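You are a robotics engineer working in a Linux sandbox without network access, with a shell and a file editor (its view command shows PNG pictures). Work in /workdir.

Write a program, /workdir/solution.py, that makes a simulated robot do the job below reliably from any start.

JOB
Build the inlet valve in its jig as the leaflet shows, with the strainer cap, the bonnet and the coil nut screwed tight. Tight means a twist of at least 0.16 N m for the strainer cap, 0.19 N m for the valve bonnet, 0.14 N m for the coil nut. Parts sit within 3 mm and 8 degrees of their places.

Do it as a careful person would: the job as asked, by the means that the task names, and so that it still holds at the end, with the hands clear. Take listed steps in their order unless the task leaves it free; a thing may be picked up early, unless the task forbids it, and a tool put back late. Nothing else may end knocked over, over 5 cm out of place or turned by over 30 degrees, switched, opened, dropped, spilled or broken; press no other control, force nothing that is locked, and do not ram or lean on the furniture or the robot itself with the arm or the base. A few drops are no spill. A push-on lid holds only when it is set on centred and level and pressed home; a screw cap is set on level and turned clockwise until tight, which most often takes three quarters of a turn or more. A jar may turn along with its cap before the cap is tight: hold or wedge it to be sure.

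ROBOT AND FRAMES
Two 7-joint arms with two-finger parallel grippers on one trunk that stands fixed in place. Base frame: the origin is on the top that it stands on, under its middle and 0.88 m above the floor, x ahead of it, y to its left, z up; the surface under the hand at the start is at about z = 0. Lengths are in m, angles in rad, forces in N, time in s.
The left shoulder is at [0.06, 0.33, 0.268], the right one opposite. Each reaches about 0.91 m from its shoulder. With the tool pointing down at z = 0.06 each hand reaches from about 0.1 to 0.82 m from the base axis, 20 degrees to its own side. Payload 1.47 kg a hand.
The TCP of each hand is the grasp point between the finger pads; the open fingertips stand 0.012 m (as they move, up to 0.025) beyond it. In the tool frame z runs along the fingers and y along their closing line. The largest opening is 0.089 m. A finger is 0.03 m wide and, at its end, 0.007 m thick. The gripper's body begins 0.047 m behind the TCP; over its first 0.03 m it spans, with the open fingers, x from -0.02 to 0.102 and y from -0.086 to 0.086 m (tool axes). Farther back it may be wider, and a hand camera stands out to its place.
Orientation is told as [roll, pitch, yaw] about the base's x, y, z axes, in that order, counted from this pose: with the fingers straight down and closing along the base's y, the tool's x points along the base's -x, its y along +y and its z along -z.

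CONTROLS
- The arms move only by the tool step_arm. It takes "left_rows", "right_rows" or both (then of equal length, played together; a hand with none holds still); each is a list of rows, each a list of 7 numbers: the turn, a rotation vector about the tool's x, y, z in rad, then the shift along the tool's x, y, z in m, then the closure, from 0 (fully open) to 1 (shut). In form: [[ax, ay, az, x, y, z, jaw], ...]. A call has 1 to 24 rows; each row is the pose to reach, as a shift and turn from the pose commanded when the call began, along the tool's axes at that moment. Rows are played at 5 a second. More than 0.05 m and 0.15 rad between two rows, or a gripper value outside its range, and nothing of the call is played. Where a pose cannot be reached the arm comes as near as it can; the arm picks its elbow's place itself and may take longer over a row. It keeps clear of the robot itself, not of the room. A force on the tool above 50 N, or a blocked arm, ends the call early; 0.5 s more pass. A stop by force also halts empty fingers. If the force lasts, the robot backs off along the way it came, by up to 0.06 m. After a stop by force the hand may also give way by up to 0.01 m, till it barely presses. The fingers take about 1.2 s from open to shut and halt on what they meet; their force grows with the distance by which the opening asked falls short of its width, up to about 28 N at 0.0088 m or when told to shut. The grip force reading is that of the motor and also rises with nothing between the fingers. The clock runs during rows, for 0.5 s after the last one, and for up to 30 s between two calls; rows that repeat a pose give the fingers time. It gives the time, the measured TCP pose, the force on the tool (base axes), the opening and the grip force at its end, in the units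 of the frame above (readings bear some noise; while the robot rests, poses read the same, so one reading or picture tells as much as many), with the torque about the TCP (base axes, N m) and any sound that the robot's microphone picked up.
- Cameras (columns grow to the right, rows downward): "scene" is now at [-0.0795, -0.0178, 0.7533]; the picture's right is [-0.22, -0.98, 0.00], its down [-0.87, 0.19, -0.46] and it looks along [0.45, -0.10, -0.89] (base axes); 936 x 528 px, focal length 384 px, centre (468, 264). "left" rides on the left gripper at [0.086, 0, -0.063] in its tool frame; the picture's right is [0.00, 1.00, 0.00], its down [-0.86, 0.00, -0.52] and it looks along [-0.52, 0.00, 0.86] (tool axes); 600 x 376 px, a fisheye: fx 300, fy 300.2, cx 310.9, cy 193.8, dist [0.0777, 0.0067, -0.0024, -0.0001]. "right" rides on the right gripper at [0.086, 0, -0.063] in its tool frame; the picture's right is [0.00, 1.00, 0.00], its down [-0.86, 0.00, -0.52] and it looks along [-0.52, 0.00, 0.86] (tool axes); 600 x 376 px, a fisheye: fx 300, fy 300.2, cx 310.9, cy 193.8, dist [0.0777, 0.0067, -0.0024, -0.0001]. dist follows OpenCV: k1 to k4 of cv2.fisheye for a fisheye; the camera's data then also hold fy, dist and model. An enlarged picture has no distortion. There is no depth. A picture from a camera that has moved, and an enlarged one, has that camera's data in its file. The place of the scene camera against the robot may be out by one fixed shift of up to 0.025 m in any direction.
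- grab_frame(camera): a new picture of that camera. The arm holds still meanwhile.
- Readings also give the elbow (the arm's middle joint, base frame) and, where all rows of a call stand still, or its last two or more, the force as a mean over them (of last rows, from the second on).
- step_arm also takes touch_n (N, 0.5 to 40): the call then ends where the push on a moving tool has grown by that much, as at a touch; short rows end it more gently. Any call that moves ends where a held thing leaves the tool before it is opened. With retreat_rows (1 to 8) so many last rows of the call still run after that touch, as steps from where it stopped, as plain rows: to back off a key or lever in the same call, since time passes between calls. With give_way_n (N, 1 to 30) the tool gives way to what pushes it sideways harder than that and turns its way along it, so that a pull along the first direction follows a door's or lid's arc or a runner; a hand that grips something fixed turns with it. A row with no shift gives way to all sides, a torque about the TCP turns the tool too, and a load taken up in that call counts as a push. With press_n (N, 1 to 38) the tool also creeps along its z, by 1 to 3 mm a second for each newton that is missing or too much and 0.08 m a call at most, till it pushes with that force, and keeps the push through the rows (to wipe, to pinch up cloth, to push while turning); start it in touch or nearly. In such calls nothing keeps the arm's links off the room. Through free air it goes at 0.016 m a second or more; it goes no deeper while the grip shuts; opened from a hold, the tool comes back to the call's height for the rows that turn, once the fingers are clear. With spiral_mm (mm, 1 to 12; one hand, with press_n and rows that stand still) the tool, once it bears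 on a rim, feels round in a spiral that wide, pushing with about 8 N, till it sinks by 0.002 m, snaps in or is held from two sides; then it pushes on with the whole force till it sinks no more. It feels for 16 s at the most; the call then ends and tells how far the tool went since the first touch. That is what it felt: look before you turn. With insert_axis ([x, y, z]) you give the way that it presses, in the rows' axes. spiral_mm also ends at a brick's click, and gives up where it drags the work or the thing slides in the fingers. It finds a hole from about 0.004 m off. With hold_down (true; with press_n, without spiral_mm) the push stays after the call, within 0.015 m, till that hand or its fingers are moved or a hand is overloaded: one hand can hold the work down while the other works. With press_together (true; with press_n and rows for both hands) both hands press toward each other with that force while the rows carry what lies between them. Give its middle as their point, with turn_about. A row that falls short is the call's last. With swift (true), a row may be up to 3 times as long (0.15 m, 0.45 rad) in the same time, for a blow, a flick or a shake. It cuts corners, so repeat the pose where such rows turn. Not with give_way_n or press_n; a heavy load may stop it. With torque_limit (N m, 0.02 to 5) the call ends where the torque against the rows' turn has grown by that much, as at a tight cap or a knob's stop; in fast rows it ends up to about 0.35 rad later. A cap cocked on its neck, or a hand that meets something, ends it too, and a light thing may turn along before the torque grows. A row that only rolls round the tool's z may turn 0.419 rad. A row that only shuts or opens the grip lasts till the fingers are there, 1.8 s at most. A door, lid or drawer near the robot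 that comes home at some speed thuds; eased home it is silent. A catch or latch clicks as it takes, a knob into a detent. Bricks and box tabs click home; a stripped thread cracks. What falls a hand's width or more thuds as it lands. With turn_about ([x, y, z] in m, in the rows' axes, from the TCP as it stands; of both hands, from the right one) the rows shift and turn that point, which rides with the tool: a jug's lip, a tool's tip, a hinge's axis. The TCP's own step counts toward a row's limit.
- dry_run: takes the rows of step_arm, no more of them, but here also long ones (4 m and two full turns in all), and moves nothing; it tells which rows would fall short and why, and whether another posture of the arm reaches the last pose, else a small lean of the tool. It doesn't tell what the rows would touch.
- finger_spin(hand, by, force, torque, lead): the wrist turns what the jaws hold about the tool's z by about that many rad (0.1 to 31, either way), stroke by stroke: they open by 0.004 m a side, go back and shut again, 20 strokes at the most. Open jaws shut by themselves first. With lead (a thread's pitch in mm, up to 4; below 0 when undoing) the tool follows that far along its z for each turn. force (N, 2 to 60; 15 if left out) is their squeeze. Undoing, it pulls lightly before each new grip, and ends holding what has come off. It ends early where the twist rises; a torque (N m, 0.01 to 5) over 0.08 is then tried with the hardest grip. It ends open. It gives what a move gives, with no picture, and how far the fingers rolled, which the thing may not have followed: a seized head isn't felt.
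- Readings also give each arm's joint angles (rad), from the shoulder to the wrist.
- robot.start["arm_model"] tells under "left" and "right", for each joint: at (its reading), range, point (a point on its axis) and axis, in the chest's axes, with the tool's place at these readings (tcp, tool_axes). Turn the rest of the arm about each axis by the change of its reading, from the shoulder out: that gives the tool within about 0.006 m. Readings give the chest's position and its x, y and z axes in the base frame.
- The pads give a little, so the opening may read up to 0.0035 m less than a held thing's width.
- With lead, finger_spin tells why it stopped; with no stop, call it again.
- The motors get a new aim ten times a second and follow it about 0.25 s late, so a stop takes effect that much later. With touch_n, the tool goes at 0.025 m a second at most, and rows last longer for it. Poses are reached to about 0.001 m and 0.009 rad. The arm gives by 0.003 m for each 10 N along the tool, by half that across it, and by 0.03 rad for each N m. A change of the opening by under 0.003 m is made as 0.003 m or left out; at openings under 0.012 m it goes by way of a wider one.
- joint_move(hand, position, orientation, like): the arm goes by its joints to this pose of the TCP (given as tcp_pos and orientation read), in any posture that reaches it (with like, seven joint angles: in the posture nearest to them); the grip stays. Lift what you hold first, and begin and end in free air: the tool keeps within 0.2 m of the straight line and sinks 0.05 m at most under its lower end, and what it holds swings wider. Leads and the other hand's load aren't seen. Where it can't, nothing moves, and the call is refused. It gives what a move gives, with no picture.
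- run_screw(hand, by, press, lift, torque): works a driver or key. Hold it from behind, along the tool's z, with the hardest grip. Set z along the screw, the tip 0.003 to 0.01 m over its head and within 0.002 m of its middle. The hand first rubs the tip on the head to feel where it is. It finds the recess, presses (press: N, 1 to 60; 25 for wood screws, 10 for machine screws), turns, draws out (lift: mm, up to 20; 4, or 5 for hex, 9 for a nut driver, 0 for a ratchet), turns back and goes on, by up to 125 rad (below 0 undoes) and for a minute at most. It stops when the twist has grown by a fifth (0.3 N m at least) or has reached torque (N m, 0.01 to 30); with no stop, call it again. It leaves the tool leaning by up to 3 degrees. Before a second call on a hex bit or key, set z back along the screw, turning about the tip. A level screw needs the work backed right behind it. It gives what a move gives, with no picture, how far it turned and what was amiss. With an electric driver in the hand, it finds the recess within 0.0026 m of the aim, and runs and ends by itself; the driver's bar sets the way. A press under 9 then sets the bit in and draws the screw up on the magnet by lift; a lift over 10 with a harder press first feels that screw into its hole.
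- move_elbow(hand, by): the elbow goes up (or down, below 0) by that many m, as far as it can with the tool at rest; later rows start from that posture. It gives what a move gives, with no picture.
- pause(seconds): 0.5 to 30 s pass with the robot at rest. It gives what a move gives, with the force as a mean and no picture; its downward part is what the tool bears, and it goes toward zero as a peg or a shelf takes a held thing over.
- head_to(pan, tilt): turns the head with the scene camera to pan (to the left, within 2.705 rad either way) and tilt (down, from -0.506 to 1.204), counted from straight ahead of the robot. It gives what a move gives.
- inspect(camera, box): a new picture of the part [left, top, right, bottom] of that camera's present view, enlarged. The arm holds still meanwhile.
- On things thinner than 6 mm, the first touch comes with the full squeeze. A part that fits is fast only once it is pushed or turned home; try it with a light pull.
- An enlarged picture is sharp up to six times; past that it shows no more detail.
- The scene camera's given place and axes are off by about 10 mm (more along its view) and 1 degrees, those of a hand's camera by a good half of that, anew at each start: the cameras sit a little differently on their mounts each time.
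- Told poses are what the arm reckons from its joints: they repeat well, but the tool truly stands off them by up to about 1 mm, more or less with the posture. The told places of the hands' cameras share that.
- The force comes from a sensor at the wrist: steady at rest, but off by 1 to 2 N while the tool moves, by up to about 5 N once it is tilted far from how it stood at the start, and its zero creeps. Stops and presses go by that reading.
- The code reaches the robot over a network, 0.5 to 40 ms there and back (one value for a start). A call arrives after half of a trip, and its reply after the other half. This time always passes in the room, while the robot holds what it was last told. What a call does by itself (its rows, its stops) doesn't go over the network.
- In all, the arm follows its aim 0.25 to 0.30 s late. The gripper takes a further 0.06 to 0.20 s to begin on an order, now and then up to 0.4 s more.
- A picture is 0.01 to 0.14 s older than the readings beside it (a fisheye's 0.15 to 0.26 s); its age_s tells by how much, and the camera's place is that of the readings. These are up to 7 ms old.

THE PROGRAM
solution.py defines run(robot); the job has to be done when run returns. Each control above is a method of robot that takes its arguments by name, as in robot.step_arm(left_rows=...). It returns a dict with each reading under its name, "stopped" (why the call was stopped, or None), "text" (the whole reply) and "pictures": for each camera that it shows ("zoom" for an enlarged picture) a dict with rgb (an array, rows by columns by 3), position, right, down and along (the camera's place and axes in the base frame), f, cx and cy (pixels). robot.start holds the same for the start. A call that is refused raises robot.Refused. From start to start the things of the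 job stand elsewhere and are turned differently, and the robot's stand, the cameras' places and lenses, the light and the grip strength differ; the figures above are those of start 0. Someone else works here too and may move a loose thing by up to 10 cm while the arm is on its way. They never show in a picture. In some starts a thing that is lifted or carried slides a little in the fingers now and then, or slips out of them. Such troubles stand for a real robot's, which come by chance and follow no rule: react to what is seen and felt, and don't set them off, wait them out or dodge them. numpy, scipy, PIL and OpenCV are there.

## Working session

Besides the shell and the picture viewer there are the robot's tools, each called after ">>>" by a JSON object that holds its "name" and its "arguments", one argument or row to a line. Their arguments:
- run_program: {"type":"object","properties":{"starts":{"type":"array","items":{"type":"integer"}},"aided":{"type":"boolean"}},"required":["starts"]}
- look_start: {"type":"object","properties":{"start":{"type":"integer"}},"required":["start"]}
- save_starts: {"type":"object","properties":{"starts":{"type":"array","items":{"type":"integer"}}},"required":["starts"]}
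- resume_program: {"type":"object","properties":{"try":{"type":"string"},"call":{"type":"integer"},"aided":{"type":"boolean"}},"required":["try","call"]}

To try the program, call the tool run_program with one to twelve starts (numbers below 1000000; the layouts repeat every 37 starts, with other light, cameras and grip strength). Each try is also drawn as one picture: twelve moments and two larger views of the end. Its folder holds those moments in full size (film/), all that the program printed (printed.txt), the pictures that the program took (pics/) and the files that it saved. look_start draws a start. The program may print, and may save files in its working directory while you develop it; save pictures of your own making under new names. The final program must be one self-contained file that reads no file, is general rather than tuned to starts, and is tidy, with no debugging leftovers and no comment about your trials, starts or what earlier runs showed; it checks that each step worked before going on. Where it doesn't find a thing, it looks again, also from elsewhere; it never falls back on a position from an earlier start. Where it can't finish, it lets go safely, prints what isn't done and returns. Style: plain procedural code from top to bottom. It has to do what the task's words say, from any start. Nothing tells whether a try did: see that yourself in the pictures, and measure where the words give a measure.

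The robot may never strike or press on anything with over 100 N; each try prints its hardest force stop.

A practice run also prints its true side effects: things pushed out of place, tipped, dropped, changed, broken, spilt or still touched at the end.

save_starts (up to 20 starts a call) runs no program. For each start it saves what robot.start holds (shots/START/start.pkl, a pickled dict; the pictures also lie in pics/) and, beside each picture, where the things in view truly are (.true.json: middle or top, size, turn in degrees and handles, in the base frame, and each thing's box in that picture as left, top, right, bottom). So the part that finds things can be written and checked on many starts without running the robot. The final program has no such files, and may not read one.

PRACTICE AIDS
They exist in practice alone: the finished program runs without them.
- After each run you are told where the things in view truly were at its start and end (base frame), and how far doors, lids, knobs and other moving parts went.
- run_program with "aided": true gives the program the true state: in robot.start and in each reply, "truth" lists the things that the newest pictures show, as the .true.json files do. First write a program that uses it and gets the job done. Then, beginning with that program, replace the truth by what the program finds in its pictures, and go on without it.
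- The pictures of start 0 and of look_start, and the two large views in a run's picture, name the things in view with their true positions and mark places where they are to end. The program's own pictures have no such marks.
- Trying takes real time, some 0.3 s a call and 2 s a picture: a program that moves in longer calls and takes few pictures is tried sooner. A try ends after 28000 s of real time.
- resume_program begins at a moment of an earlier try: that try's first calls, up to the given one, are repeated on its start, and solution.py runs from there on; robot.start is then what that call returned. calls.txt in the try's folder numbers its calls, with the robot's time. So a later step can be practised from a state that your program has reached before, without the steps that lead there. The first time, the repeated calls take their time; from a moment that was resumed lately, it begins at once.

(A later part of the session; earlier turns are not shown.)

```bash
cd /workdir && ls && wc -l src/*.py && cat src/10_head.py src/20_parts.py src/30_room.py
```

```text
build.py
cal1.py
cal_cache.pkl
dev.py
exp
fits.pkl
mont.py
mount33.npy
pics
prof.py
prof2.py
prof3.py
rep.py
resume.py
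runs
shots
show.py
solution.py
src
start0
sub.py
t1.py
t10.py
t11.py
t12.py
t13.py
t14.py
t15.py
t16.py
t17.py
t18.py
t2.py
t3.py
t4.py
t5.py
t5b.py
t6.py
t7.py
t8.py
t9.py
tl.py
tri.py
vis0.py
   94 src/10_head.py
  160 src/20_parts.py
  164 src/30_room.py
  232 src/40_arm.py
  126 src/50_sight.py
   76 src/52_fit.py
   94 src/55_bench.py
  165 src/60_search.py
  270 src/70_handling.py
  223 src/80_assembly.py
 1604 total
"""Builds the inlet valve in its jig, part by part, in the order of the leaflet.

All parts are bodies of revolution. They are found and measured by fitting their outlines to
pictures of the hand cameras, stood upright on the kit board where they lie or lean, taken from
above and put into their seats by feel. Poses are 4 x 4 matrices, lengths are in metres.
"""
from types import SimpleNamespace

import cv2
import numpy as np
from scipy.optimize import least_squares
from scipy.spatial.transform import Rotation

MM = 0.001
DEG = np.pi / 180
UP = np.array([0.0, 0.0, 1.0])
HANDS = ("right", "left")

cell = SimpleNamespace()  # what is known of the robot and the bench; filled in by run()


class Trouble(Exception):
    """A step didn't work; the text says what was seen or felt."""


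# ---------------------------------------------------------------- frames

def turn(vector):
    """Rotation matrices of rotation vectors."""
    vector = np.asarray(vector, float)
    return Rotation.from_rotvec(vector.reshape(-1, 3)).as_matrix().reshape(vector.shape + (3,))


def turn_vector(axes):
    """Rotation vectors of rotation matrices."""
    return Rotation.from_matrix(axes.reshape(-1, 3, 3)).as_rotvec().reshape(axes.shape[:-1])


def frame(place=(0, 0, 0), axes=np.eye(3)):
    """Poses from places and axes."""
    place = np.asarray(place, float)
    pose = np.zeros(np.broadcast_shapes(place.shape[:-1], axes.shape[:-2]) + (4, 4))
    pose[..., :3, :3], pose[..., :3, 3], pose[..., 3, 3] = axes, place, 1
    return pose


def spin(angle):
    """Poses turned about z."""
    return frame(axes=turn(np.multiply.outer(angle, UP)))


def nudge(step):
    """The pose of a shift (first three numbers) and a rotation vector (last three)."""
    return frame(step[..., :3], turn(step[..., 3:6]))


def inverse(pose):
    return np.linalg.inv(pose)


def carry(pose, points):
    """Points (n x 3) as they lie once their frame is at each of the poses."""
    return points @ np.swapaxes(pose[..., :3, :3], -1, -2) + pose[..., None, :3, 3]


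def raised(pose, height):
    return frame(height * UP) @ pose


def length(vector):
    return np.linalg.norm(vector, axis=-1)


def unit(vector):
    return vector / (length(vector)[..., None] + 1e-12)


def along(place, axis):
    """The pose at a place whose z runs along an axis, by the least turn from upright."""
    axis = unit(np.asarray(axis, float))
    hinge = unit(np.cross(UP, axis) + [1e-9, 0, 0])
    return frame(place, turn(hinge * np.arccos(np.clip(axis[..., 2:], -1, 1))))


def tilt(pose):
    """The angle between a pose's z and the vertical."""
    return np.arccos(np.clip(pose[..., 2, 2], -1, 1))


def between(start, end, shares):
    """Poses on the straight way from one pose to another."""
    step = inverse(start) @ end
    return start @ nudge(np.multiply.outer(shares, np.r_[step[:3, 3], turn_vector(step[:3, :3])]))



# ---------------------------------------------------------------- parts

# Colour of each finish and its spread, as logarithms of red/green, blue/green and brightness
# against the wood of the kit board.
FINISHES = {
    "brass": ((0.06, -0.40, -0.20), (0.12, 0.14, 0.80)),
    "steel": ((-0.10, 0.17, -0.10), (0.10, 0.18, 0.90)),
    "white": ((-0.13, 0.22, 0.30), (0.07, 0.10, 0.35)),
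    "black": ((-0.14, 0.26, -1.15), (0.08, 0.14, 0.40)),
    "red": ((0.48, 0.15, -0.80), (0.14, 0.12, 0.50)),
    "blue": ((-0.50, 0.68, -0.45), (0.15, 0.15, 0.50)),
}


def polar(radius, angle, height):
    return np.stack(np.broadcast_arrays(radius * np.cos(angle), radius * np.sin(angle), height), -1)


def revolved(section, grips=(), rests=(), marks=(), ribs=(), spacing=2.0):
    """A body of revolution as sample points about its middle, from measures in mm above its foot.

    section: the corners of its half cross-section, anticlockwise: radius, height and, where it
    changes, the finish from there on. grips: radius and heights of the stretches that may be
    gripped. rests: tilts in degrees at which it rests other than upright. marks: straight edges that
    tell how it is turned. ribs: radius and height of further circular edges.
    """
    corners = np.array([corner[:2] for corner in section], float)
    half = corners[:, 1].max() / 2
    corners[:, 1] -= half
    size = np.hypot(corners[:, 0].max(), half)
    edges, flanks, skin = [], [], []
    for radius, height in np.r_[corners, np.reshape(ribs, (-1, 2)) - [0, half]]:
        angles = np.linspace(0, 2 * np.pi, int(2 * np.pi * radius / spacing), endpoint=False)
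        edges += zip(polar(radius, angles, height), polar(1, angles + np.pi / 2, 0))
    plain = len(edges)
    for start, end in np.reshape(marks, (-1, 2, 3)) - half * UP:
        edges += [(start + share * (end - start), unit(end - start)) for share in np.linspace(0.1, 0.9, 5)]
    for corner, start, end in zip(section, corners, np.roll(corners, -1, 0)):
        if len(corner) > 2:
            finish = list(FINISHES).index(corner[2])
        width, normal = length(end - start), unit(end - start)[::-1] * [1, -1]
        count = round(width / spacing) if abs(normal[0]) > 0.2 and start[0] + end[0] else 0
        flanks += [(*(start + (end - start) * (step + 0.5) / count), *normal) for step in range(count)]
        count = int(np.pi * (start[0] + end[0]) * width / (2 * spacing) ** 2)
        skin += [(*(start + (end - start) * (step + 0.5) / count), *normal, 2.4 * step, finish)
                 for step in range(count)]
    inside = np.zeros((1600, 600), np.uint8)
    cv2.fillPoly(inside, [np.int32(corners * 10 + [0, 800])], 1)
    return SimpleNamespace(
        corners=corners * MM, half=half * MM, radius=corners[:, 0].max() * MM, spacing=spacing * MM,
        inside=cv2.erode(inside, np.ones((5, 5))), edges=np.array(edges) * [[MM], [1]],
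        flanks=np.array(flanks) * [MM, MM, 1, 1], skin=np.array(skin) * [MM, MM, 1, 1, 1, 1],
        grips=(np.reshape(grips, (-1, 3)) - [0, half, half]) * MM, rests=np.array(rests) * DEG, marks=len(edges) - plain,
        size=size * MM, pixel=size * MM / (28 if len(ribs) else 15))


def sheet(*corners, patches=()):
    """A flat thing as points on the straight edges between its corners, and on patches of a finish."""
    edges = [(np.add(start, share * np.subtract(end, start)), unit(np.subtract(end, start)))
             for start, end in zip(corners, corners[1:])
             for share in np.arange(0.005, 1, 0.01 / length(np.subtract(end, start)))]
    skin = [(np.hypot(x, y), z, 0, 1, np.arctan2(y, x), list(FINISHES).index(finish)) for x, y, z, finish in patches]
    return SimpleNamespace(edges=np.array(edges), flanks=np.zeros((0, 4)), skin=np.reshape(skin, (-1, 6)),
                           radius=0, half=0, spacing=1, inside=np.zeros((1, 1)))


BOARD = sheet((0.14, 0.24, 0), (-0.14, 0.24, 0), (-0.14, -0.24, 0), (0.14, -0.24, 0), (0.14, 0.24, 0))
LEAFLET = sheet((0.02, 0.21, 0.055), (0, 0.21, 0), (0, -0.21, 0), (0.02, -0.21, 0.055),
                patches=[(x, y, z, finish) for y in np.linspace(-0.2, 0.2, 21)
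                         for x, z, finish in ((0.003, 0.008, "white"), (-0.012, 0, "black"))])

TERMINAL_EDGES = [((x, y * side, 23.2), (to_x, to_y * side, 23.2)) for side in (-1, 1)
                  for x, y, to_x, to_y in ((21.5, 3, 29, 3), (29, 3, 29, 9), (20, 9, 29, 9))]
LABEL_EDGES = [polar(21.2, np.array(angles) * DEG, np.array(heights)) for angles, heights in
               [((start, start + 20), (height, height)) for start in range(130, 230, 20) for height in (7, 27.3)]
               + [((angle, angle), (7, 27.3)) for angle in (130, 230)]]

PARTS = {
    "mesh strainer": revolved(
        [(0, 0, "white"), (6.65, 0), (7.6, 1), (7.6, 4), (7.1, 4, "steel"), (7.1, 32, "white"), (7.6, 32),
         (7.6, 35), (6.65, 36), (0, 36)],
        grips=[(7.6, 0, 36)], rests=[90], spacing=1.5),
    "strainer cap": revolved(
        [(11.8, 0, "brass"), (15.8, 0), (15.8, 22.7), (14.4, 24), (0, 24), (0, 21), (11.8, 21)],
        grips=[(16, 0, 24)], rests=[90, 180]),
    "valve diaphragm": revolved(
        [(0, 0, "red"), (15, 0), (16, 1), (16, 3.6), (15.6, 4), (9.2, 4, "white"), (9.2, 19.6), (8.8, 20),
         (7.8, 20), (6.8, 19), (6.8, 4, "red"), (0, 4)],
        grips=[(9.2, 4, 20), (16, 0, 4)], rests=[113, 180]),
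    "valve plunger": revolved(
        [(0, 0, "steel"), (5.5, 0), (6.5, 1), (6.5, 33.5), (6, 34), (3.5, 34), (3.5, 41), (2.5, 42), (0, 42)],
        grips=[(6.5, 0, 34), (3.5, 34, 42)], rests=[90], spacing=1.2),
    "plunger spring": revolved(
        [(4.6, 0, "steel"), (5.9, 0), (5.9, 16), (4.6, 16)],
        grips=[(6, 0, 16)], rests=[90], ribs=[(5.9, height) for height in np.arange(1.6, 15, 1.6)], spacing=1.2),
    "valve bonnet": revolved(
        [(21, 0, "brass"), (24.7, 0), (24.7, 21.1), (24, 22), (9, 22, "steel"), (9, 56.8), (8, 57.8), (4, 57.8),
         (4, 69), (3, 71), (0, 71), (0, 55, "black"), (7, 55), (7, 20, "brass"), (9, 18), (20.3, 18), (20.3, 0.7)],
        grips=[(25, 0, 22), (9, 22, 58), (4, 58, 71)], rests=[113], spacing=2.5),
    "solenoid coil": revolved(
        [(10, 0, "black"), (19.6, 0), (21, 1.4), (21, 34.6), (19.6, 36), (10, 36), (9.6, 35.5), (9.6, 0.5)],
        grips=[(21, 0, 36)], rests=[90, 180], marks=TERMINAL_EDGES + LABEL_EDGES, spacing=2.5),
    "coil nut": revolved(
        [(4.3, 0, "blue"), (8, 0), (8, 4), (13.8, 4), (13.8, 13.2), (13.1, 14), (4.3, 14)],
        grips=[(14, 4, 14), (8, 0, 4)], rests=[90, 180], spacing=1.5),
    "large port": revolved(
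        [(0, 23, "brass"), (0, 0), (24, 0), (24, 27.4), (23.4, 28), (20, 28), (20, 34.4), (19.4, 35), (17.7, 35),
         (16.8, 33.8), (16.8, 23)],
        grips=[(24, 0, 28), (20, 28, 35)]),
    "small port": revolved(
        [(0, 10, "brass"), (0, 0), (15, 0), (15, 27.4), (14.4, 28), (11.2, 28), (11.2, 34.4), (10.6, 35),
         (9.2, 35), (8.4, 34), (8.4, 10)],
        grips=[(15, 0, 28), (11.2, 28, 35)], spacing=1.5),
}


def unhidden(part, points, eyes):
    """Which points of a part aren't hidden by the part itself; all in its own axes."""
    reach = np.arange(0.8 * MM, 2 * max(part.radius, part.half), 0.7 * part.spacing, dtype=np.float32)
    x, y, z = np.moveaxis(np.float32(points)[..., None] + np.float32(unit(eyes - points))[..., None] * reach, -2, 0)
    rows, columns = np.int32(z * 1e4 + 800), np.int32(np.hypot(x, y) * 1e4)
    return ~part.inside[rows.clip(0, 1599), columns.clip(0, 599)].any(-1)


def unscreened(points, view):
    """Which points aren't hidden behind the board's edge, or behind the parts that screen a view."""
    eye = view.pose[:3, 3]
    sunk = (BOARD_TOP - points[..., 2:]).clip(0)
    clear = (sunk[..., 0] < 2 * MM) | (ground(points + (eye - points) * sunk / (eye - points)[..., 2:]) == 0)
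    for part, pose in view.screens:
        clear &= unhidden(part, carry(inverse(pose), points), carry(inverse(pose), eye[None]))
    return clear


def outline(part, poses, view):
    """Points on the edges of a part as seen in a view: points, directions and which are in sight."""
    eyes = carry(inverse(poses), view.pose[None, :3, 3])
    radius, height, out, up = np.tile(part.flanks, (2, 1)).T
    cosine = (radius - (eyes[..., 2] - height) * up / out) / (length(eyes[..., :2]) + 1e-9)
    angle = np.arctan2(eyes[..., 1], eyes[..., 0])
    angle = angle + np.arccos(cosine.clip(-1, 1)) * np.repeat([1, -1], len(part.flanks))
    fixed = np.broadcast_to(part.edges, poses.shape[:-2] + part.edges.shape)
    points = np.concatenate([polar(radius, angle, height), fixed[..., 0, :]], -2)
    ways = np.concatenate([polar(-up, angle, out), fixed[..., 1, :]], -2)
    seen = unhidden(part, points, eyes)
    seen[..., :len(radius)] &= np.abs(cosine) < 1
    points = carry(poses, points)
    return points, ways @ np.swapaxes(poses[..., :3, :3], -1, -2), seen & (not part.half or unscreened(points, view))


def surface(part, poses, view):
    """Points on the faces of a part, and how squarely each is seen in a view."""
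    eyes = carry(inverse(poses), view.pose[None, :3, 3])
    radius, height, out, up, angle, _ = part.skin.T
    points = polar(radius, angle, height)
    facing = (polar(out, angle, up) * unit(eyes - points)).sum(-1).clip(0) * unhidden(part, points, eyes)
    points = carry(poses, points)
    return points, facing * (not part.half or unscreened(points, view))

# ---------------------------------------------------------------- solids and clearance

BOARD_HALF = np.array([0.14, 0.24])
BOARD_TOP = 0.012

# Fixed things, as spans of x, y and z from the middle of the kit board.
FIXTURES = [
    (-0.140, 0.140, -0.240, 0.240, -0.050, 0.012),  # kit board
    (-1.000, 1.000, -1.500, 1.500, -0.050, 0.000),  # bench
    (-0.067, -0.003, -0.086, 0.088, 0.000, 0.031),  # jig
    (-0.050, -0.020, -0.077, 0.079, 0.000, 0.039),  # pipe of the valve body
    (-0.112, 0.160, 0.283, 0.640, 0.050, 0.110),  # carton
    (-0.112, 0.300, 0.390, 0.640, 0.000, 0.060),  # frame under the carton
    (0.021, 0.082, -0.450, -0.285, 0.193, 0.470),  # control box
    (0.035, 0.200, -0.470, -0.385, 0.470, 0.530),  # its cable
    (0.002, 0.030, -0.430, -0.303, 0.222, 0.385),  # its knobs
    (0.030, 0.100, -0.395, -0.325, 0.000, 0.200),  # its post
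    (-0.062, 0.450, -0.312, -0.290, 0.030, 0.056),  # water pipe
    (0.015, 0.045, -0.315, -0.285, 0.000, 0.062),  # its clamp
    (-0.075, -0.025, -0.480, -0.300, 0.000, 0.072),  # water valve
    (-0.135, -0.050, -0.367, -0.343, 0.055, 0.076),  # its lever
    (-0.045, 0.450, -0.900, -0.465, 0.000, 0.700),  # humidifier
    (-0.092, -0.040, -0.535, -0.500, 0.190, 0.370),  # its handle
]

# Balls on the forearm, from the wrist: share of the way to the elbow, shifts along the axes of the
# forearm, the elbow and the wrist, and radius.
FOREARM = np.array([
    (0, 0, 0, 0.03, 0.05), (0, 0, 0, -0.01, 0.05), (0, 0, 0, -0.05, 0.05), (0, -0.05, 0, -0.048, 0.05),
    (0, -0.10, 0, -0.032, 0.052), (0, -0.14, 0, -0.005, 0.054), (0, -0.19, 0, 0, 0.054), (0, -0.25, 0, 0, 0.058),
    (0, -0.26, -0.055, 0, 0.058), (1, 0, -0.05, 0, 0.07), (1, 0, 0.02, 0, 0.07)])

HOLDERS = [(-0.060, 0.190, 0.012, 0.022), (0.081, 0.041, 0.012, 0.022), (0.082, -0.029, 0.004, 0.022)]


def block(pose, half, rounded=False):
    """A box, or a cylinder along z, as one row: inverse pose, half sizes, kind."""
    return np.r_[inverse(pose)[:3].ravel(), half, rounded]


def span_block(pose, span):
    low, high = np.array(span[::2]), np.array(span[1::2])
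    return block(pose @ frame((low + high) / 2), (high - low) / 2)


def rod(start, end, radius):
    start, end = np.asarray(start, float), np.asarray(end, float)
    return block(along((start + end) / 2, end - start), [radius, radius, length(end - start) / 2], True)


def gaps(balls, solids):
    """The least distance from each set of balls (... x n x 4) to each solid."""
    solids = np.asarray(solids, np.float32)
    if balls.ndim > 2 and len(balls) > 1 and balls.size * len(solids) > 4e5:
        return np.concatenate([gaps(half, solids) for half in np.array_split(balls, 2)])
    to_solid = solids[:, :12].reshape(-1, 4)
    points = balls[..., :3].astype(np.float32)
    local = np.abs(points @ to_solid[:, :3].T + to_solid[:, 3])
    x, y, z = local[..., 0::3], local[..., 1::3], local[..., 2::3] - solids[:, 14]
    rounded = solids[:, 15] > 0
    x, y = np.where(rounded, np.hypot(x, y), x) - solids[:, 12], np.where(rounded, -1, y - solids[:, 13])
    outside = np.sqrt(np.maximum(x, 0) ** 2 + np.maximum(y, 0) ** 2 + np.maximum(z, 0) ** 2)
    inside = np.minimum(np.maximum(np.maximum(x, y), z), 0)
    return (outside + inside - balls[..., 3:]).min(-2)


def carry_balls(pose, balls):
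    points = carry(pose, balls[:, :3])
    return np.concatenate([points, np.broadcast_to(balls[:, 3:], points.shape[:-1] + (1,))], -1)


def fingertip(opening):
    """How far the fingertips stand beyond the TCP."""
    return np.sqrt(0.055 ** 2 - (opening / 2 - 0.0089) ** 2) - 0.0296


def finger_balls(opening):
    """Points on the two fingers, in tool axes."""
    layers = [(back, out) for back in (0, 3, 7, 11, 15, 20, 25, 30, 35, 41) for out in (0, 7 if back < 11 else 14)]
    return np.array([(x * MM, side * (opening / 2 + out * MM), fingertip(opening) - back * MM, 0)
                     for side in (-1, 1) for back, out in layers
                     for x in np.linspace(-15, 15, 9 if back == 0 else 3)])


def hand_balls(opening):
    """Balls that cover the hand behind its fingers, with room to spare, in tool axes."""
    y, z = opening / 2 / MM, fingertip(opening) / MM
    knuckles = [(x, side * (y + out), z - back, 13) for side in (-1, 1) for x in (-6, 6)
                for out, back in ((10, 46), (23, 59), (37, 72), (24, 90))]
    body = [(x, y, -58, 15) for x in (-14, 0, 14) for y in (-40, -20, 0, 20, 40)]
    body += [(0, y, z, 36) for y in (-24, 0, 24) for z in (-90, -122)]
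    body += [(-45, y, z, 17) for y in (-7, 7) for z in (-95, -112)]
    camera = [(92, 0, -72, 26), (70, 0, -95, 16), (50, 0, -112, 16)]
    wrist = [(0, 0, -160, 54), (0, 0, -190, 48), (0, 0, -225, 48), (0, 0, -255, 50)]
    return np.array(knuckles + body + camera + wrist) * MM


def padded_hand(opening):
    """Balls that cover the fingers and the hand, with the room that they need in free air."""
    return np.r_[finger_balls(opening)[::4] + [0, 0, 0, 6 * MM], hand_balls(opening)]


def link_balls(points, axes):
    """Balls that cover the wrist joint, forearm and elbow, from the joints' points and axes."""
    axes = axes * axes[..., :1, 2:]  # one arm is the mirror image of the other
    basis = np.stack([points[..., 3, :] - points[..., 5, :], axes[..., 4, :], axes[..., 3, :], axes[..., 5, :]], -2)
    centres = points[..., 5:6, :] + FOREARM[:, :4] @ basis
    return np.concatenate([centres, np.broadcast_to(FOREARM[:, 4:], centres.shape[:-1] + (1,))], -1)


def part_solids(name, pose):
    solids = [block(pose @ frame((low + high) / 2 * UP), [radius, radius, (high - low) / 2], True)
              for radius, low, high in PARTS[name].grips]
    return solids + [span_block(pose, np.array([19, 29, -9, 9, 4, 6]) * MM)] * bool(PARTS[name].marks)


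def part_balls(part):
    """Points on the edges and faces of a part."""
    points = np.r_[part.edges[::5, 0], polar(part.skin[::4, 0], part.skin[::4, 4], part.skin[::4, 1])]
    return np.c_[points, np.zeros(len(points))]


def column_solids(hand):
    """The column that an arm stands on, and its shoulder."""
    shoulder = np.add(cell.robot.start["arm_model"][hand]["point"][0], cell.robot.start["chest position"])
    return [rod(shoulder * [1, 1, 0], shoulder, 0.064), rod(shoulder - 0.07 * UP, shoulder + 0.06 * UP, 0.10)]


def robot_solids(hand):
    """The mast and the other arm, which waits while this one works."""
    other = other_hand(hand)
    pose, points, _ = chain(other, cell.parked[other])
    return column_solids(other) + [
        rod((0, 0, 0), (0, 0, 0.8), 0.05), rod(points[0], points[2], 0.09), rod(points[2], points[5], 0.12),
        rod(points[5], points[6], 0.09), span_block(pose, (-0.06, 0.11, -0.09, 0.09, -0.3, 0.025))]


def room_solids():
    """The fixed things around the board, and the leaflet; for what isn't found yet, the space it may be in."""
    if cell.board is None:
        return [span_block(frame(), (0.1, 1.0, -1.0, 0.7, 0, 0.24))]
    solids = [span_block(cell.board, span) for span in FIXTURES]
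    solids += [rod(*carry(cell.board, np.array([[x, y, 0], [x, y, top]])), radius)
               for x, y, radius, top in HOLDERS]
    if cell.leaflet is None:
        return solids + [span_block(cell.board, (0.15, 0.6, -0.4, 0.4, 0, 0.27))]
    lean = frame(axes=turn([0, 20 * DEG, 0]))
    return solids + [span_block(cell.leaflet @ lean, (0, 0.05, -0.22, 0.22, 0, 0.29))]


def obstacles(hand, skip=()):
    """All that a hand has to keep clear of, less the named parts."""
    solids = room_solids() + robot_solids(hand)
    for name, pose in cell.poses.items():
        if name not in skip:
            solids += part_solids(name, pose)
    return np.array(solids)


def airspace(hand):
    """The obstacles for moves through free air, with the layer in which loose parts may lie unseen."""
    return np.vstack([obstacles(hand), span_block(frame(), (-1, 1, -1.5, 1.5, 0, 0.058))])
```

```bash
cd /workdir && cat src/40_arm.py src/50_sight.py
```

```text
# ---------------------------------------------------------------- arms

TOOL_DOWN = np.diag([-1.0, 1.0, -1.0])
WIDEST = 0.0888
COMPASS = np.arange(16) * 22.5 * DEG
PARKING = {"left": (0.33, 0.36, 0.40), "right": (0.40, -0.27, 0.57)}


def other_hand(hand):
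    return HANDS[1 - HANDS.index(hand)]


def order(control, **arguments):
    """Calls a control of the robot and keeps its readings."""
    reply = getattr(cell.robot, control)(**arguments)
    if "left_tcp_pos" in reply:
        cell.reading = reply
    return reply


def tool(hand):
    """The measured pose of a hand."""
    axes = Rotation.from_euler("xyz", cell.reading[hand + "_orientation"]).as_matrix()
    return frame(cell.reading[hand + "_tcp_pos"], axes @ TOOL_DOWN)


def joints(hand):
    return np.array(cell.reading[hand + "_joint angles"])


def opening(hand):
    return cell.reading[hand + "_grip_width"]


def pointing_down(place, yaw, pitch=0.0):
    """Tool poses with the fingers down; pitch leans them towards the camera's side."""
    lean = turn(np.multiply.outer(pitch, [0, 1, 0]))
    return frame(place, spin(yaw)[..., :3, :3] @ TOOL_DOWN @ lean)


def chain(hand, angles):
    """The tool pose and the joints' points and axes for sets of joint angles."""
    model = cell.robot.start["arm_model"][hand]
    pose = frame(np.broadcast_to(cell.robot.start["chest position"], angles.shape[:-1] + (3,)))
    axes, points = unit(np.array(model["axis"])), np.array(model["point"])
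    turns = turn((angles - model["at"])[..., None] * axes)
    steps = frame(points - (turns @ points[..., None])[..., 0], turns)
    poses = []
    for joint in range(7):
        poses.append(pose)
        pose = pose @ steps[..., joint, :, :]
    poses = np.stack(poses, -3)
    return (pose @ frame(model["tcp"], np.array(model["tool_axes"]).T),
            (poses[..., :3, :3] @ points[..., None])[..., 0] + poses[..., :3, 3],
            (poses[..., :3, :3] @ axes[..., None])[..., 0])


def solve(hand, poses, angles):
    """Joint angles near the given ones that reach the poses, and which of them do."""
    low, high = np.array(cell.robot.start["arm_model"][hand]["range"]).T
    angles = np.array(np.broadcast_to(angles, poses.shape[:-2] + (7,)))
    swivel = angles[..., 2:3].copy()
    for _ in range(25):
        pose, points, axes = chain(hand, angles)
        twist = turn_vector(poses[..., :3, :3] @ np.swapaxes(pose[..., :3, :3], -1, -2))
        error = np.concatenate([poses[..., :3, 3] - pose[..., :3, 3], 0.3 * twist,
                                0.01 * (swivel - angles[..., 2:3])], -1)
        slopes = np.concatenate([np.cross(axes, pose[..., None, :3, 3] - points), 0.3 * axes,
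                                 np.broadcast_to(0.01 * np.eye(7)[:, 2:3], axes.shape[:-1] + (1,))], -1)
        normal = slopes @ np.swapaxes(slopes, -1, -2) + 2e-5 * np.eye(7)
        step = np.linalg.solve(normal, slopes @ error[..., None])[..., 0]
        largest = np.abs(step).max(-1, keepdims=True)
        angles = np.clip(angles + step / np.maximum(1, largest / 0.4), low + 0.08, high - 0.08)
        if largest.max() < 1e-3:
            break
    return angles, (length(error[..., :6]) < 1 * MM) & (angles[..., 3] > 0.65)


def postures(hand, poses):
    """Elbow-up joint angles for tool poses, and which of them reach."""
    model = cell.robot.start["arm_model"][hand]
    sense = np.sign(model["axis"][0][2])
    wrist = poses[..., :3, 3] - 0.25 * poses[..., :3, 2] - model["point"][0]
    heading = np.arctan2(wrist[..., 1], wrist[..., 0])
    angles = np.zeros(heading.shape + (7,)) + [0, -0.2, 0, 2.2, 0, 1.0, 0]
    angles[..., 0] = sense * heading
    pose, _, axes = chain(hand, angles)
    level = along(UP, -poses[..., :3, 2])[..., :3, :3] @ pose[..., :3, 0:1]
    sine = (np.cross(level[..., 0], poses[..., :3, 0]) * poses[..., :3, 2]).sum(-1)
    roll = np.arctan2(sine, (level[..., 0] * poses[..., :3, 0]).sum(-1))
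    angles[..., 6] = roll * np.sign((axes[..., 6, :] * pose[..., :3, 2]).sum(-1))
    return solve(hand, poses, angles)


def arm_gaps(hand, angles, solids, balls):
    """Distances to each solid from a hand that is covered by the given balls, and from its forearm."""
    pose, points, axes = chain(hand, angles)
    return np.concatenate([gaps(carry_balls(pose, balls), np.vstack([solids, column_solids(hand)])),
                           gaps(link_balls(points, axes), solids)], -1)


def moving_balls(hand):
    """Balls that cover a hand as it is now, and what it holds, for moves through free air."""
    balls = padded_hand(opening(hand))
    if cell.held and cell.held.hand == hand:
        balls = np.r_[balls, carry_balls(cell.held.pose, part_balls(PARTS[cell.held.name])) + [0, 0, 0, 4 * MM]]
    return balls


def route(hand, goal, solids):
    """Postures to pass on a clear way to a goal posture, or None."""
    start, balls = joints(hand), moving_balls(hand)
    low, high = np.array(cell.robot.start["arm_model"][hand]["range"]).T
    least = np.minimum(arm_gaps(hand, np.array([start, goal]), solids, balls).min(0), 0.03)
    least = np.minimum(least - 1 * MM, 0.7 * least)

    def clear(one, two):
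        count = int((np.abs(two - one) * [1, 1, 1, 1, 0.7, 0.7, 0.3]).sum() / 0.04) + 2
        way = np.linspace(one, two, count)
        return all((arm_gaps(hand, part, solids, balls) > least).all()
                   for part in (way[count // 2::count], way[::5], way))

    if clear(start, goal):
        return [goal]
    chance = np.random.default_rng(0)
    ahead, behind = [[start]], [[goal]]
    for attempt in range(400):
        spread = (0.15 + attempt / 250) * np.array([0.6, 1, 0.5, 1, 0.5, 0.8, 1.5])
        via = start + chance.uniform() * (goal - start) + chance.normal(0, spread)
        via = np.clip(via, low + 0.1, high - 0.1)
        pose = chain(hand, via)[0]
        if pose[2, 2] > -0.2 or (arm_gaps(hand, via, solids, balls) < 20 * MM).any():
            continue
        found = []
        for ways in (ahead, behind):
            nearest = sorted(ways[1:], key=lambda way: length(way[-1] - via))
            way = next((way for way in ways[:1] + nearest[:2] if clear(way[-1], via)), None)
            if way:
                ways.append(way + [via])
            found.append(way)
        if all(found):
            return found[0][1:] + [via] + found[1][::-1]
    return None


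def travel(hand, pose, angles):
    """Moves an arm by its joints, round the obstacles, to a pose in a posture; tells whether it got there."""
    way = route(hand, angles, airspace(hand))
    for via in way or []:
        start = joints(hand)
        count = int(np.abs(via - start)[:6].max() / 0.8) + 1
        for step in np.linspace(start, via, count + 1)[1:]:
            aim = pose if np.allclose(step, angles) else chain(hand, step)[0]
            try:
                reply = order("joint_move", hand=hand, position=aim[:3, 3].tolist(), like=step.tolist(),
                              orientation=Rotation.from_matrix(aim[:3, :3] @ TOOL_DOWN).as_euler("xyz").tolist())
            except cell.robot.Refused:
                return False
            cell.aim[hand] = aim
            if reply["stopped"]:
                cell.aim[hand] = tool(hand)
                raise Trouble(reply["stopped"])
    return way is not None


def go_to_best(hand, poses, costs):
    """Takes a hand to the cheapest of the poses that it has room at; gives its number, or None."""
    angles, reached = postures(hand, poses)
    room = arm_gaps(hand, angles, airspace(hand), moving_balls(hand)).min(-1)
    costs = costs + 0.03 * length(angles - joints(hand)) + 10 * (0.025 - room).clip(0)
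    for best in [index for index in costs.argsort() if reached[index] and room[index] > 6 * MM][:4]:
        if travel(hand, poses[best], angles[best]):
            return best
    return None


def ease_away(hand):
    """Takes an arm that stands close to something straight away from it."""
    angles, solids, balls = joints(hand), airspace(hand), moving_balls(hand)
    for _ in range(20):
        room = arm_gaps(hand, angles + 0.01 * np.eye(8, 7, -1), solids, balls)
        if room[0].min() > 0.035:
            break
        crowding = np.exp(-room / 0.008).sum(-1)
        angles = angles + 0.015 * unit(crowding[0] - crowding[1:])
    if length(angles - joints(hand)) > 0.02:
        travel(hand, chain(hand, angles)[0], angles)


def park(hand):
    """Takes a hand up and out of the other one's way."""
    poses = pointing_down(PARKING[hand], COMPASS, 0.3)
    if length(tool(hand)[:3, 3] - PARKING[hand]) > 0.01 and go_to_best(hand, poses, 0) is None:
        raise Trouble(f"the {hand} arm can't get out of the way")
    cell.parked[hand] = joints(hand)


def take_turn(hand):
    """Makes this the hand that works; the other one waits aside."""
    park(other_hand(hand))
    cell.hand = hand


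def play(hand, poses, **options):
    """Plays poses as rows of one call; gives the reason if it was stopped."""
    steps = inverse(cell.aim[hand]) @ poses
    rows = np.c_[turn_vector(steps[:, :3, :3]), steps[:, :3, 3], np.full(len(steps), cell.closure[hand])]
    reply = order("step_arm", **{hand + "_rows": rows.tolist()}, **options)
    cell.aim[hand] = poses[-1]
    if reply["stopped"] or "press_n" in options or length(tool(hand)[:3, 3] - poses[-1, :3, 3]) > 3 * MM:
        cell.aim[hand] = tool(hand)
    return reply["stopped"]


def glide(hand, goal, pace=0.025, **options):
    """Moves a hand straight to a pose by so many metres a row; gives the reason if it was stopped."""
    step = inverse(cell.aim[hand]) @ goal
    count = int(max(length(step[:3, 3]) / pace, length(turn_vector(step[:3, :3])) / 0.13)) + 1
    way = between(cell.aim[hand], goal, np.r_[np.arange(1, count + 1) / count, 1])
    for first in range(0, len(way), 24):
        stopped = play(hand, way[first:first + 24], **options)
        if stopped:
            return stopped
    return None


def set_fingers(hand, width):
    """Drives the fingers to an opening and waits for them."""
    cell.closure[hand] = float(np.clip(1 - width / 0.089, 0, 1))
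    play(hand, np.array([cell.aim[hand]] * 3))



# ---------------------------------------------------------------- pictures

CAMERA = frame([0.086, 0, -0.063], turn([0, -0.5411, 0]) @ turn(90 * DEG * UP))  # in tool axes


def fisheye_pixels(lens, points):
    """Pixels of points, given in the axes of a hand camera."""
    off_axis = length(points[..., :2]) + 1e-9
    angle = np.arctan2(off_axis, points[..., 2])
    bent = angle * np.polyval(np.r_[lens["dist"][::-1], 1], angle ** 2)
    return points[..., :2] * (bent / off_axis)[..., None] * [lens["f"], lens["fy"]] + [lens["cx"], lens["cy"]]


def photograph(hand, target, radius):
    """An enlarged picture of the ball around a place, from a hand at rest."""
    lens = cell.robot.start["pictures"][hand]
    local = carry(inverse(tool(hand) @ cell.mount[hand]), target[None])[0]
    half = np.clip(lens["f"] * radius / length(local), 40, 180)
    middle = fisheye_pixels(lens, local).clip(half, np.array(lens["rgb"].shape[1::-1]) - 1 - half)
    box = np.r_[middle - half, middle + half].round().astype(int).tolist()
    picture = order("inspect", camera=hand, box=box)["pictures"]["zoom"]
    return SimpleNamespace(hand=hand, tool=tool(hand), rgb=picture["rgb"], focal=picture["f"],
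                           centre=np.array([picture["cx"], picture["cy"]]), target=target, range=length(local),
                           screens=[])


def look_at(hand, target, radius, distance, side=UP, seen_from=()):
    """A picture of a place from as near the given side as there is room, unlike the views already had."""
    yaws, pitches = (grid.ravel() for grid in np.meshgrid(COMPASS, [-0.3, 0, 0.27, 0.54, 0.8]))
    poses = pointing_down((0, 0, 0), yaws, pitches)
    cameras = poses @ cell.mount[hand]
    sides = -cameras[:, :3, 2]
    poses = frame(target + distance * sides - cameras[:, :3, 3]) @ poses
    costs = length(sides - unit(side)) + 0.3 * (pitches > 0.6)
    for earlier in seen_from:
        costs = costs + 3 * (0.7 - length(sides - unit(earlier - target))).clip(0)
    line = np.pad(target + sides[:, None] * np.geomspace(0.008, distance, 25)[:, None], ((0, 0), (0, 0), (0, 1)))
    solids = obstacles(hand)
    beside = gaps(np.r_[target, 0][None], solids)
    hidden = ((beside.clip(max=0.01) - gaps(line, solids)) * (beside > 0)).max(-1).clip(0)
    if go_to_best(hand, poses, costs + 100 * hidden) is None:
        return None
    if cell.closure[hand] > 0.01 and gaps(carry_balls(tool(hand), padded_hand(WIDEST)), solids).min() > 0:
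        set_fingers(hand, WIDEST)
    else:
        order("pause", seconds=0.5)
    return photograph(hand, target, radius)


def tones(rgb):
    """Logarithms of red/green, blue/green and brightness."""
    red, green, blue = np.moveaxis(np.log(np.float32(rgb) + 15), -1, 0)
    return np.stack([red - green, blue - green, green], -1)


def study(shot, pixel):
    """Maps of the edges and finishes in a picture, at so many metres a pixel."""
    side = min(round(len(shot.rgb) * shot.range / shot.focal / pixel), len(shot.rgb))
    scale = side / len(shot.rgb)
    rgb = cv2.resize(np.float32(shot.rgb), (side, side), interpolation=cv2.INTER_AREA)
    levels = cv2.GaussianBlur(np.log(rgb + 25), (0, 0), 0.7)
    across, down = cv2.Sobel(levels, -1, 1, 0, scale=1 / 8), cv2.Sobel(levels, -1, 0, 1, scale=1 / 8)
    tensor = np.dstack([across ** 2 - down ** 2, 2 * across * down, across ** 2 + down ** 2])
    tensor = tensor.reshape(side, side, 3, 3).sum(-1)
    grain = max(6 * np.median(tensor[..., 2]), 0.03 ** 2)
    soft = cv2.GaussianBlur(tensor, (0, 0), 0.7)
    colour = tones(rgb) - cell.wood[shot.hand]
    maps = [soft[..., 0] / (soft[..., 2] + grain), soft[..., 1] / (soft[..., 2] + grain)]
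    maps += [1 / (1 + ((((colour - mean) / spread) ** 2).sum(-1) / 4) ** 2) for mean, spread in FINISHES.values()]
    busy = cv2.GaussianBlur(soft[..., 2] / (soft[..., 2] + grain), (0, 0), 1.5)
    maps[2 + list(FINISHES).index("steel")] *= (2 * busy).clip(0, 1)  # plain grey is the bench
    return SimpleNamespace(pose=shot.tool @ cell.mount[shot.hand], screens=shot.screens, tensor=tensor,
                           focal=shot.focal * scale, centre=(shot.centre + 0.5) * scale - 0.5,
                           pixel=shot.range / shot.focal / scale, grain=grain, maps=np.float32(maps),
                           foreign=(length(colour[..., :2]) / 0.08 - 1).clip(0, 1))


def project(view, points):
    local = (points - view.pose[:3, 3]) @ view.pose[:3, :3]
    return view.centre + view.focal * local[..., :2] / local[..., 2:]


def rays(view, pixels):
    """Directions from the camera through pixels."""
    local = np.concatenate([(pixels - view.centre) / view.focal, np.ones(pixels.shape[:-1] + (1,))], -1)
    return unit(local @ view.pose[:3, :3].T)


def in_frame(view, pixels):
    return ((pixels > 1) & (pixels < len(view.tensor) - 2)).all(-1)


def sample(image, pixels):
    flat = np.float32(pixels).reshape(-1, 2)
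    padded = np.r_[flat, np.zeros((-len(flat) % 1024, 2), np.float32)].reshape(-1, 1024, 2)
    values = cv2.remap(image, padded, None, cv2.INTER_LINEAR).reshape(-1, *image.shape[2:])
    return values[:len(flat)].reshape(pixels.shape[:-1] + image.shape[2:])


def traced(view, points, ways):
    """Pixels of edge points, the normals there, and how far each piece of edge is foreshortened."""
    pixels = project(view, points)
    step = project(view, points + 0.1 * MM * ways) - pixels
    squarely = length(np.cross(ways, unit(points - view.pose[:3, 3])))
    return pixels, unit(step)[..., ::-1] * [-1, 1], squarely


def doubled(normals):
    """Cosine and sine of twice the normals' angle, which is how the edge maps tell directions."""
    return np.stack([normals[..., 0] ** 2 - normals[..., 1] ** 2, 2 * normals[..., 0] * normals[..., 1]], -1)


def nearest_edges(view, pixels, normals, gate):
    """How far along its normal each point is from a likely edge of its direction, and how clear that is."""
    steps = np.arange(-np.ceil(gate) - 2, np.ceil(gate) + 2.1)
    tensor = sample(view.tensor, pixels[..., None, :] + steps[:, None] * normals[..., None, :])
    aligned = (tensor[..., :2] * doubled(normals)[..., None, :]).sum(-1)
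    power = np.log((aligned + tensor[..., 2]).clip(1e-9))
    before, here, after = power[..., :-2], power[..., 1:-1], power[..., 2:]
    offsets = steps[1:-1] + (0.5 * (before - after) / np.minimum(before - 2 * here + after, -1e-6)).clip(-1, 1)
    clarity = (aligned / (tensor[..., 2] + view.grain))[..., 1:-1].clip(0) * ((here >= before) & (here > after))
    clarity = clarity * np.exp(-(offsets / gate) ** 2)
    best = clarity.argmax(-1)[..., None]
    return np.take_along_axis(offsets, best, -1)[..., 0], np.take_along_axis(clarity, best, -1)[..., 0]
```

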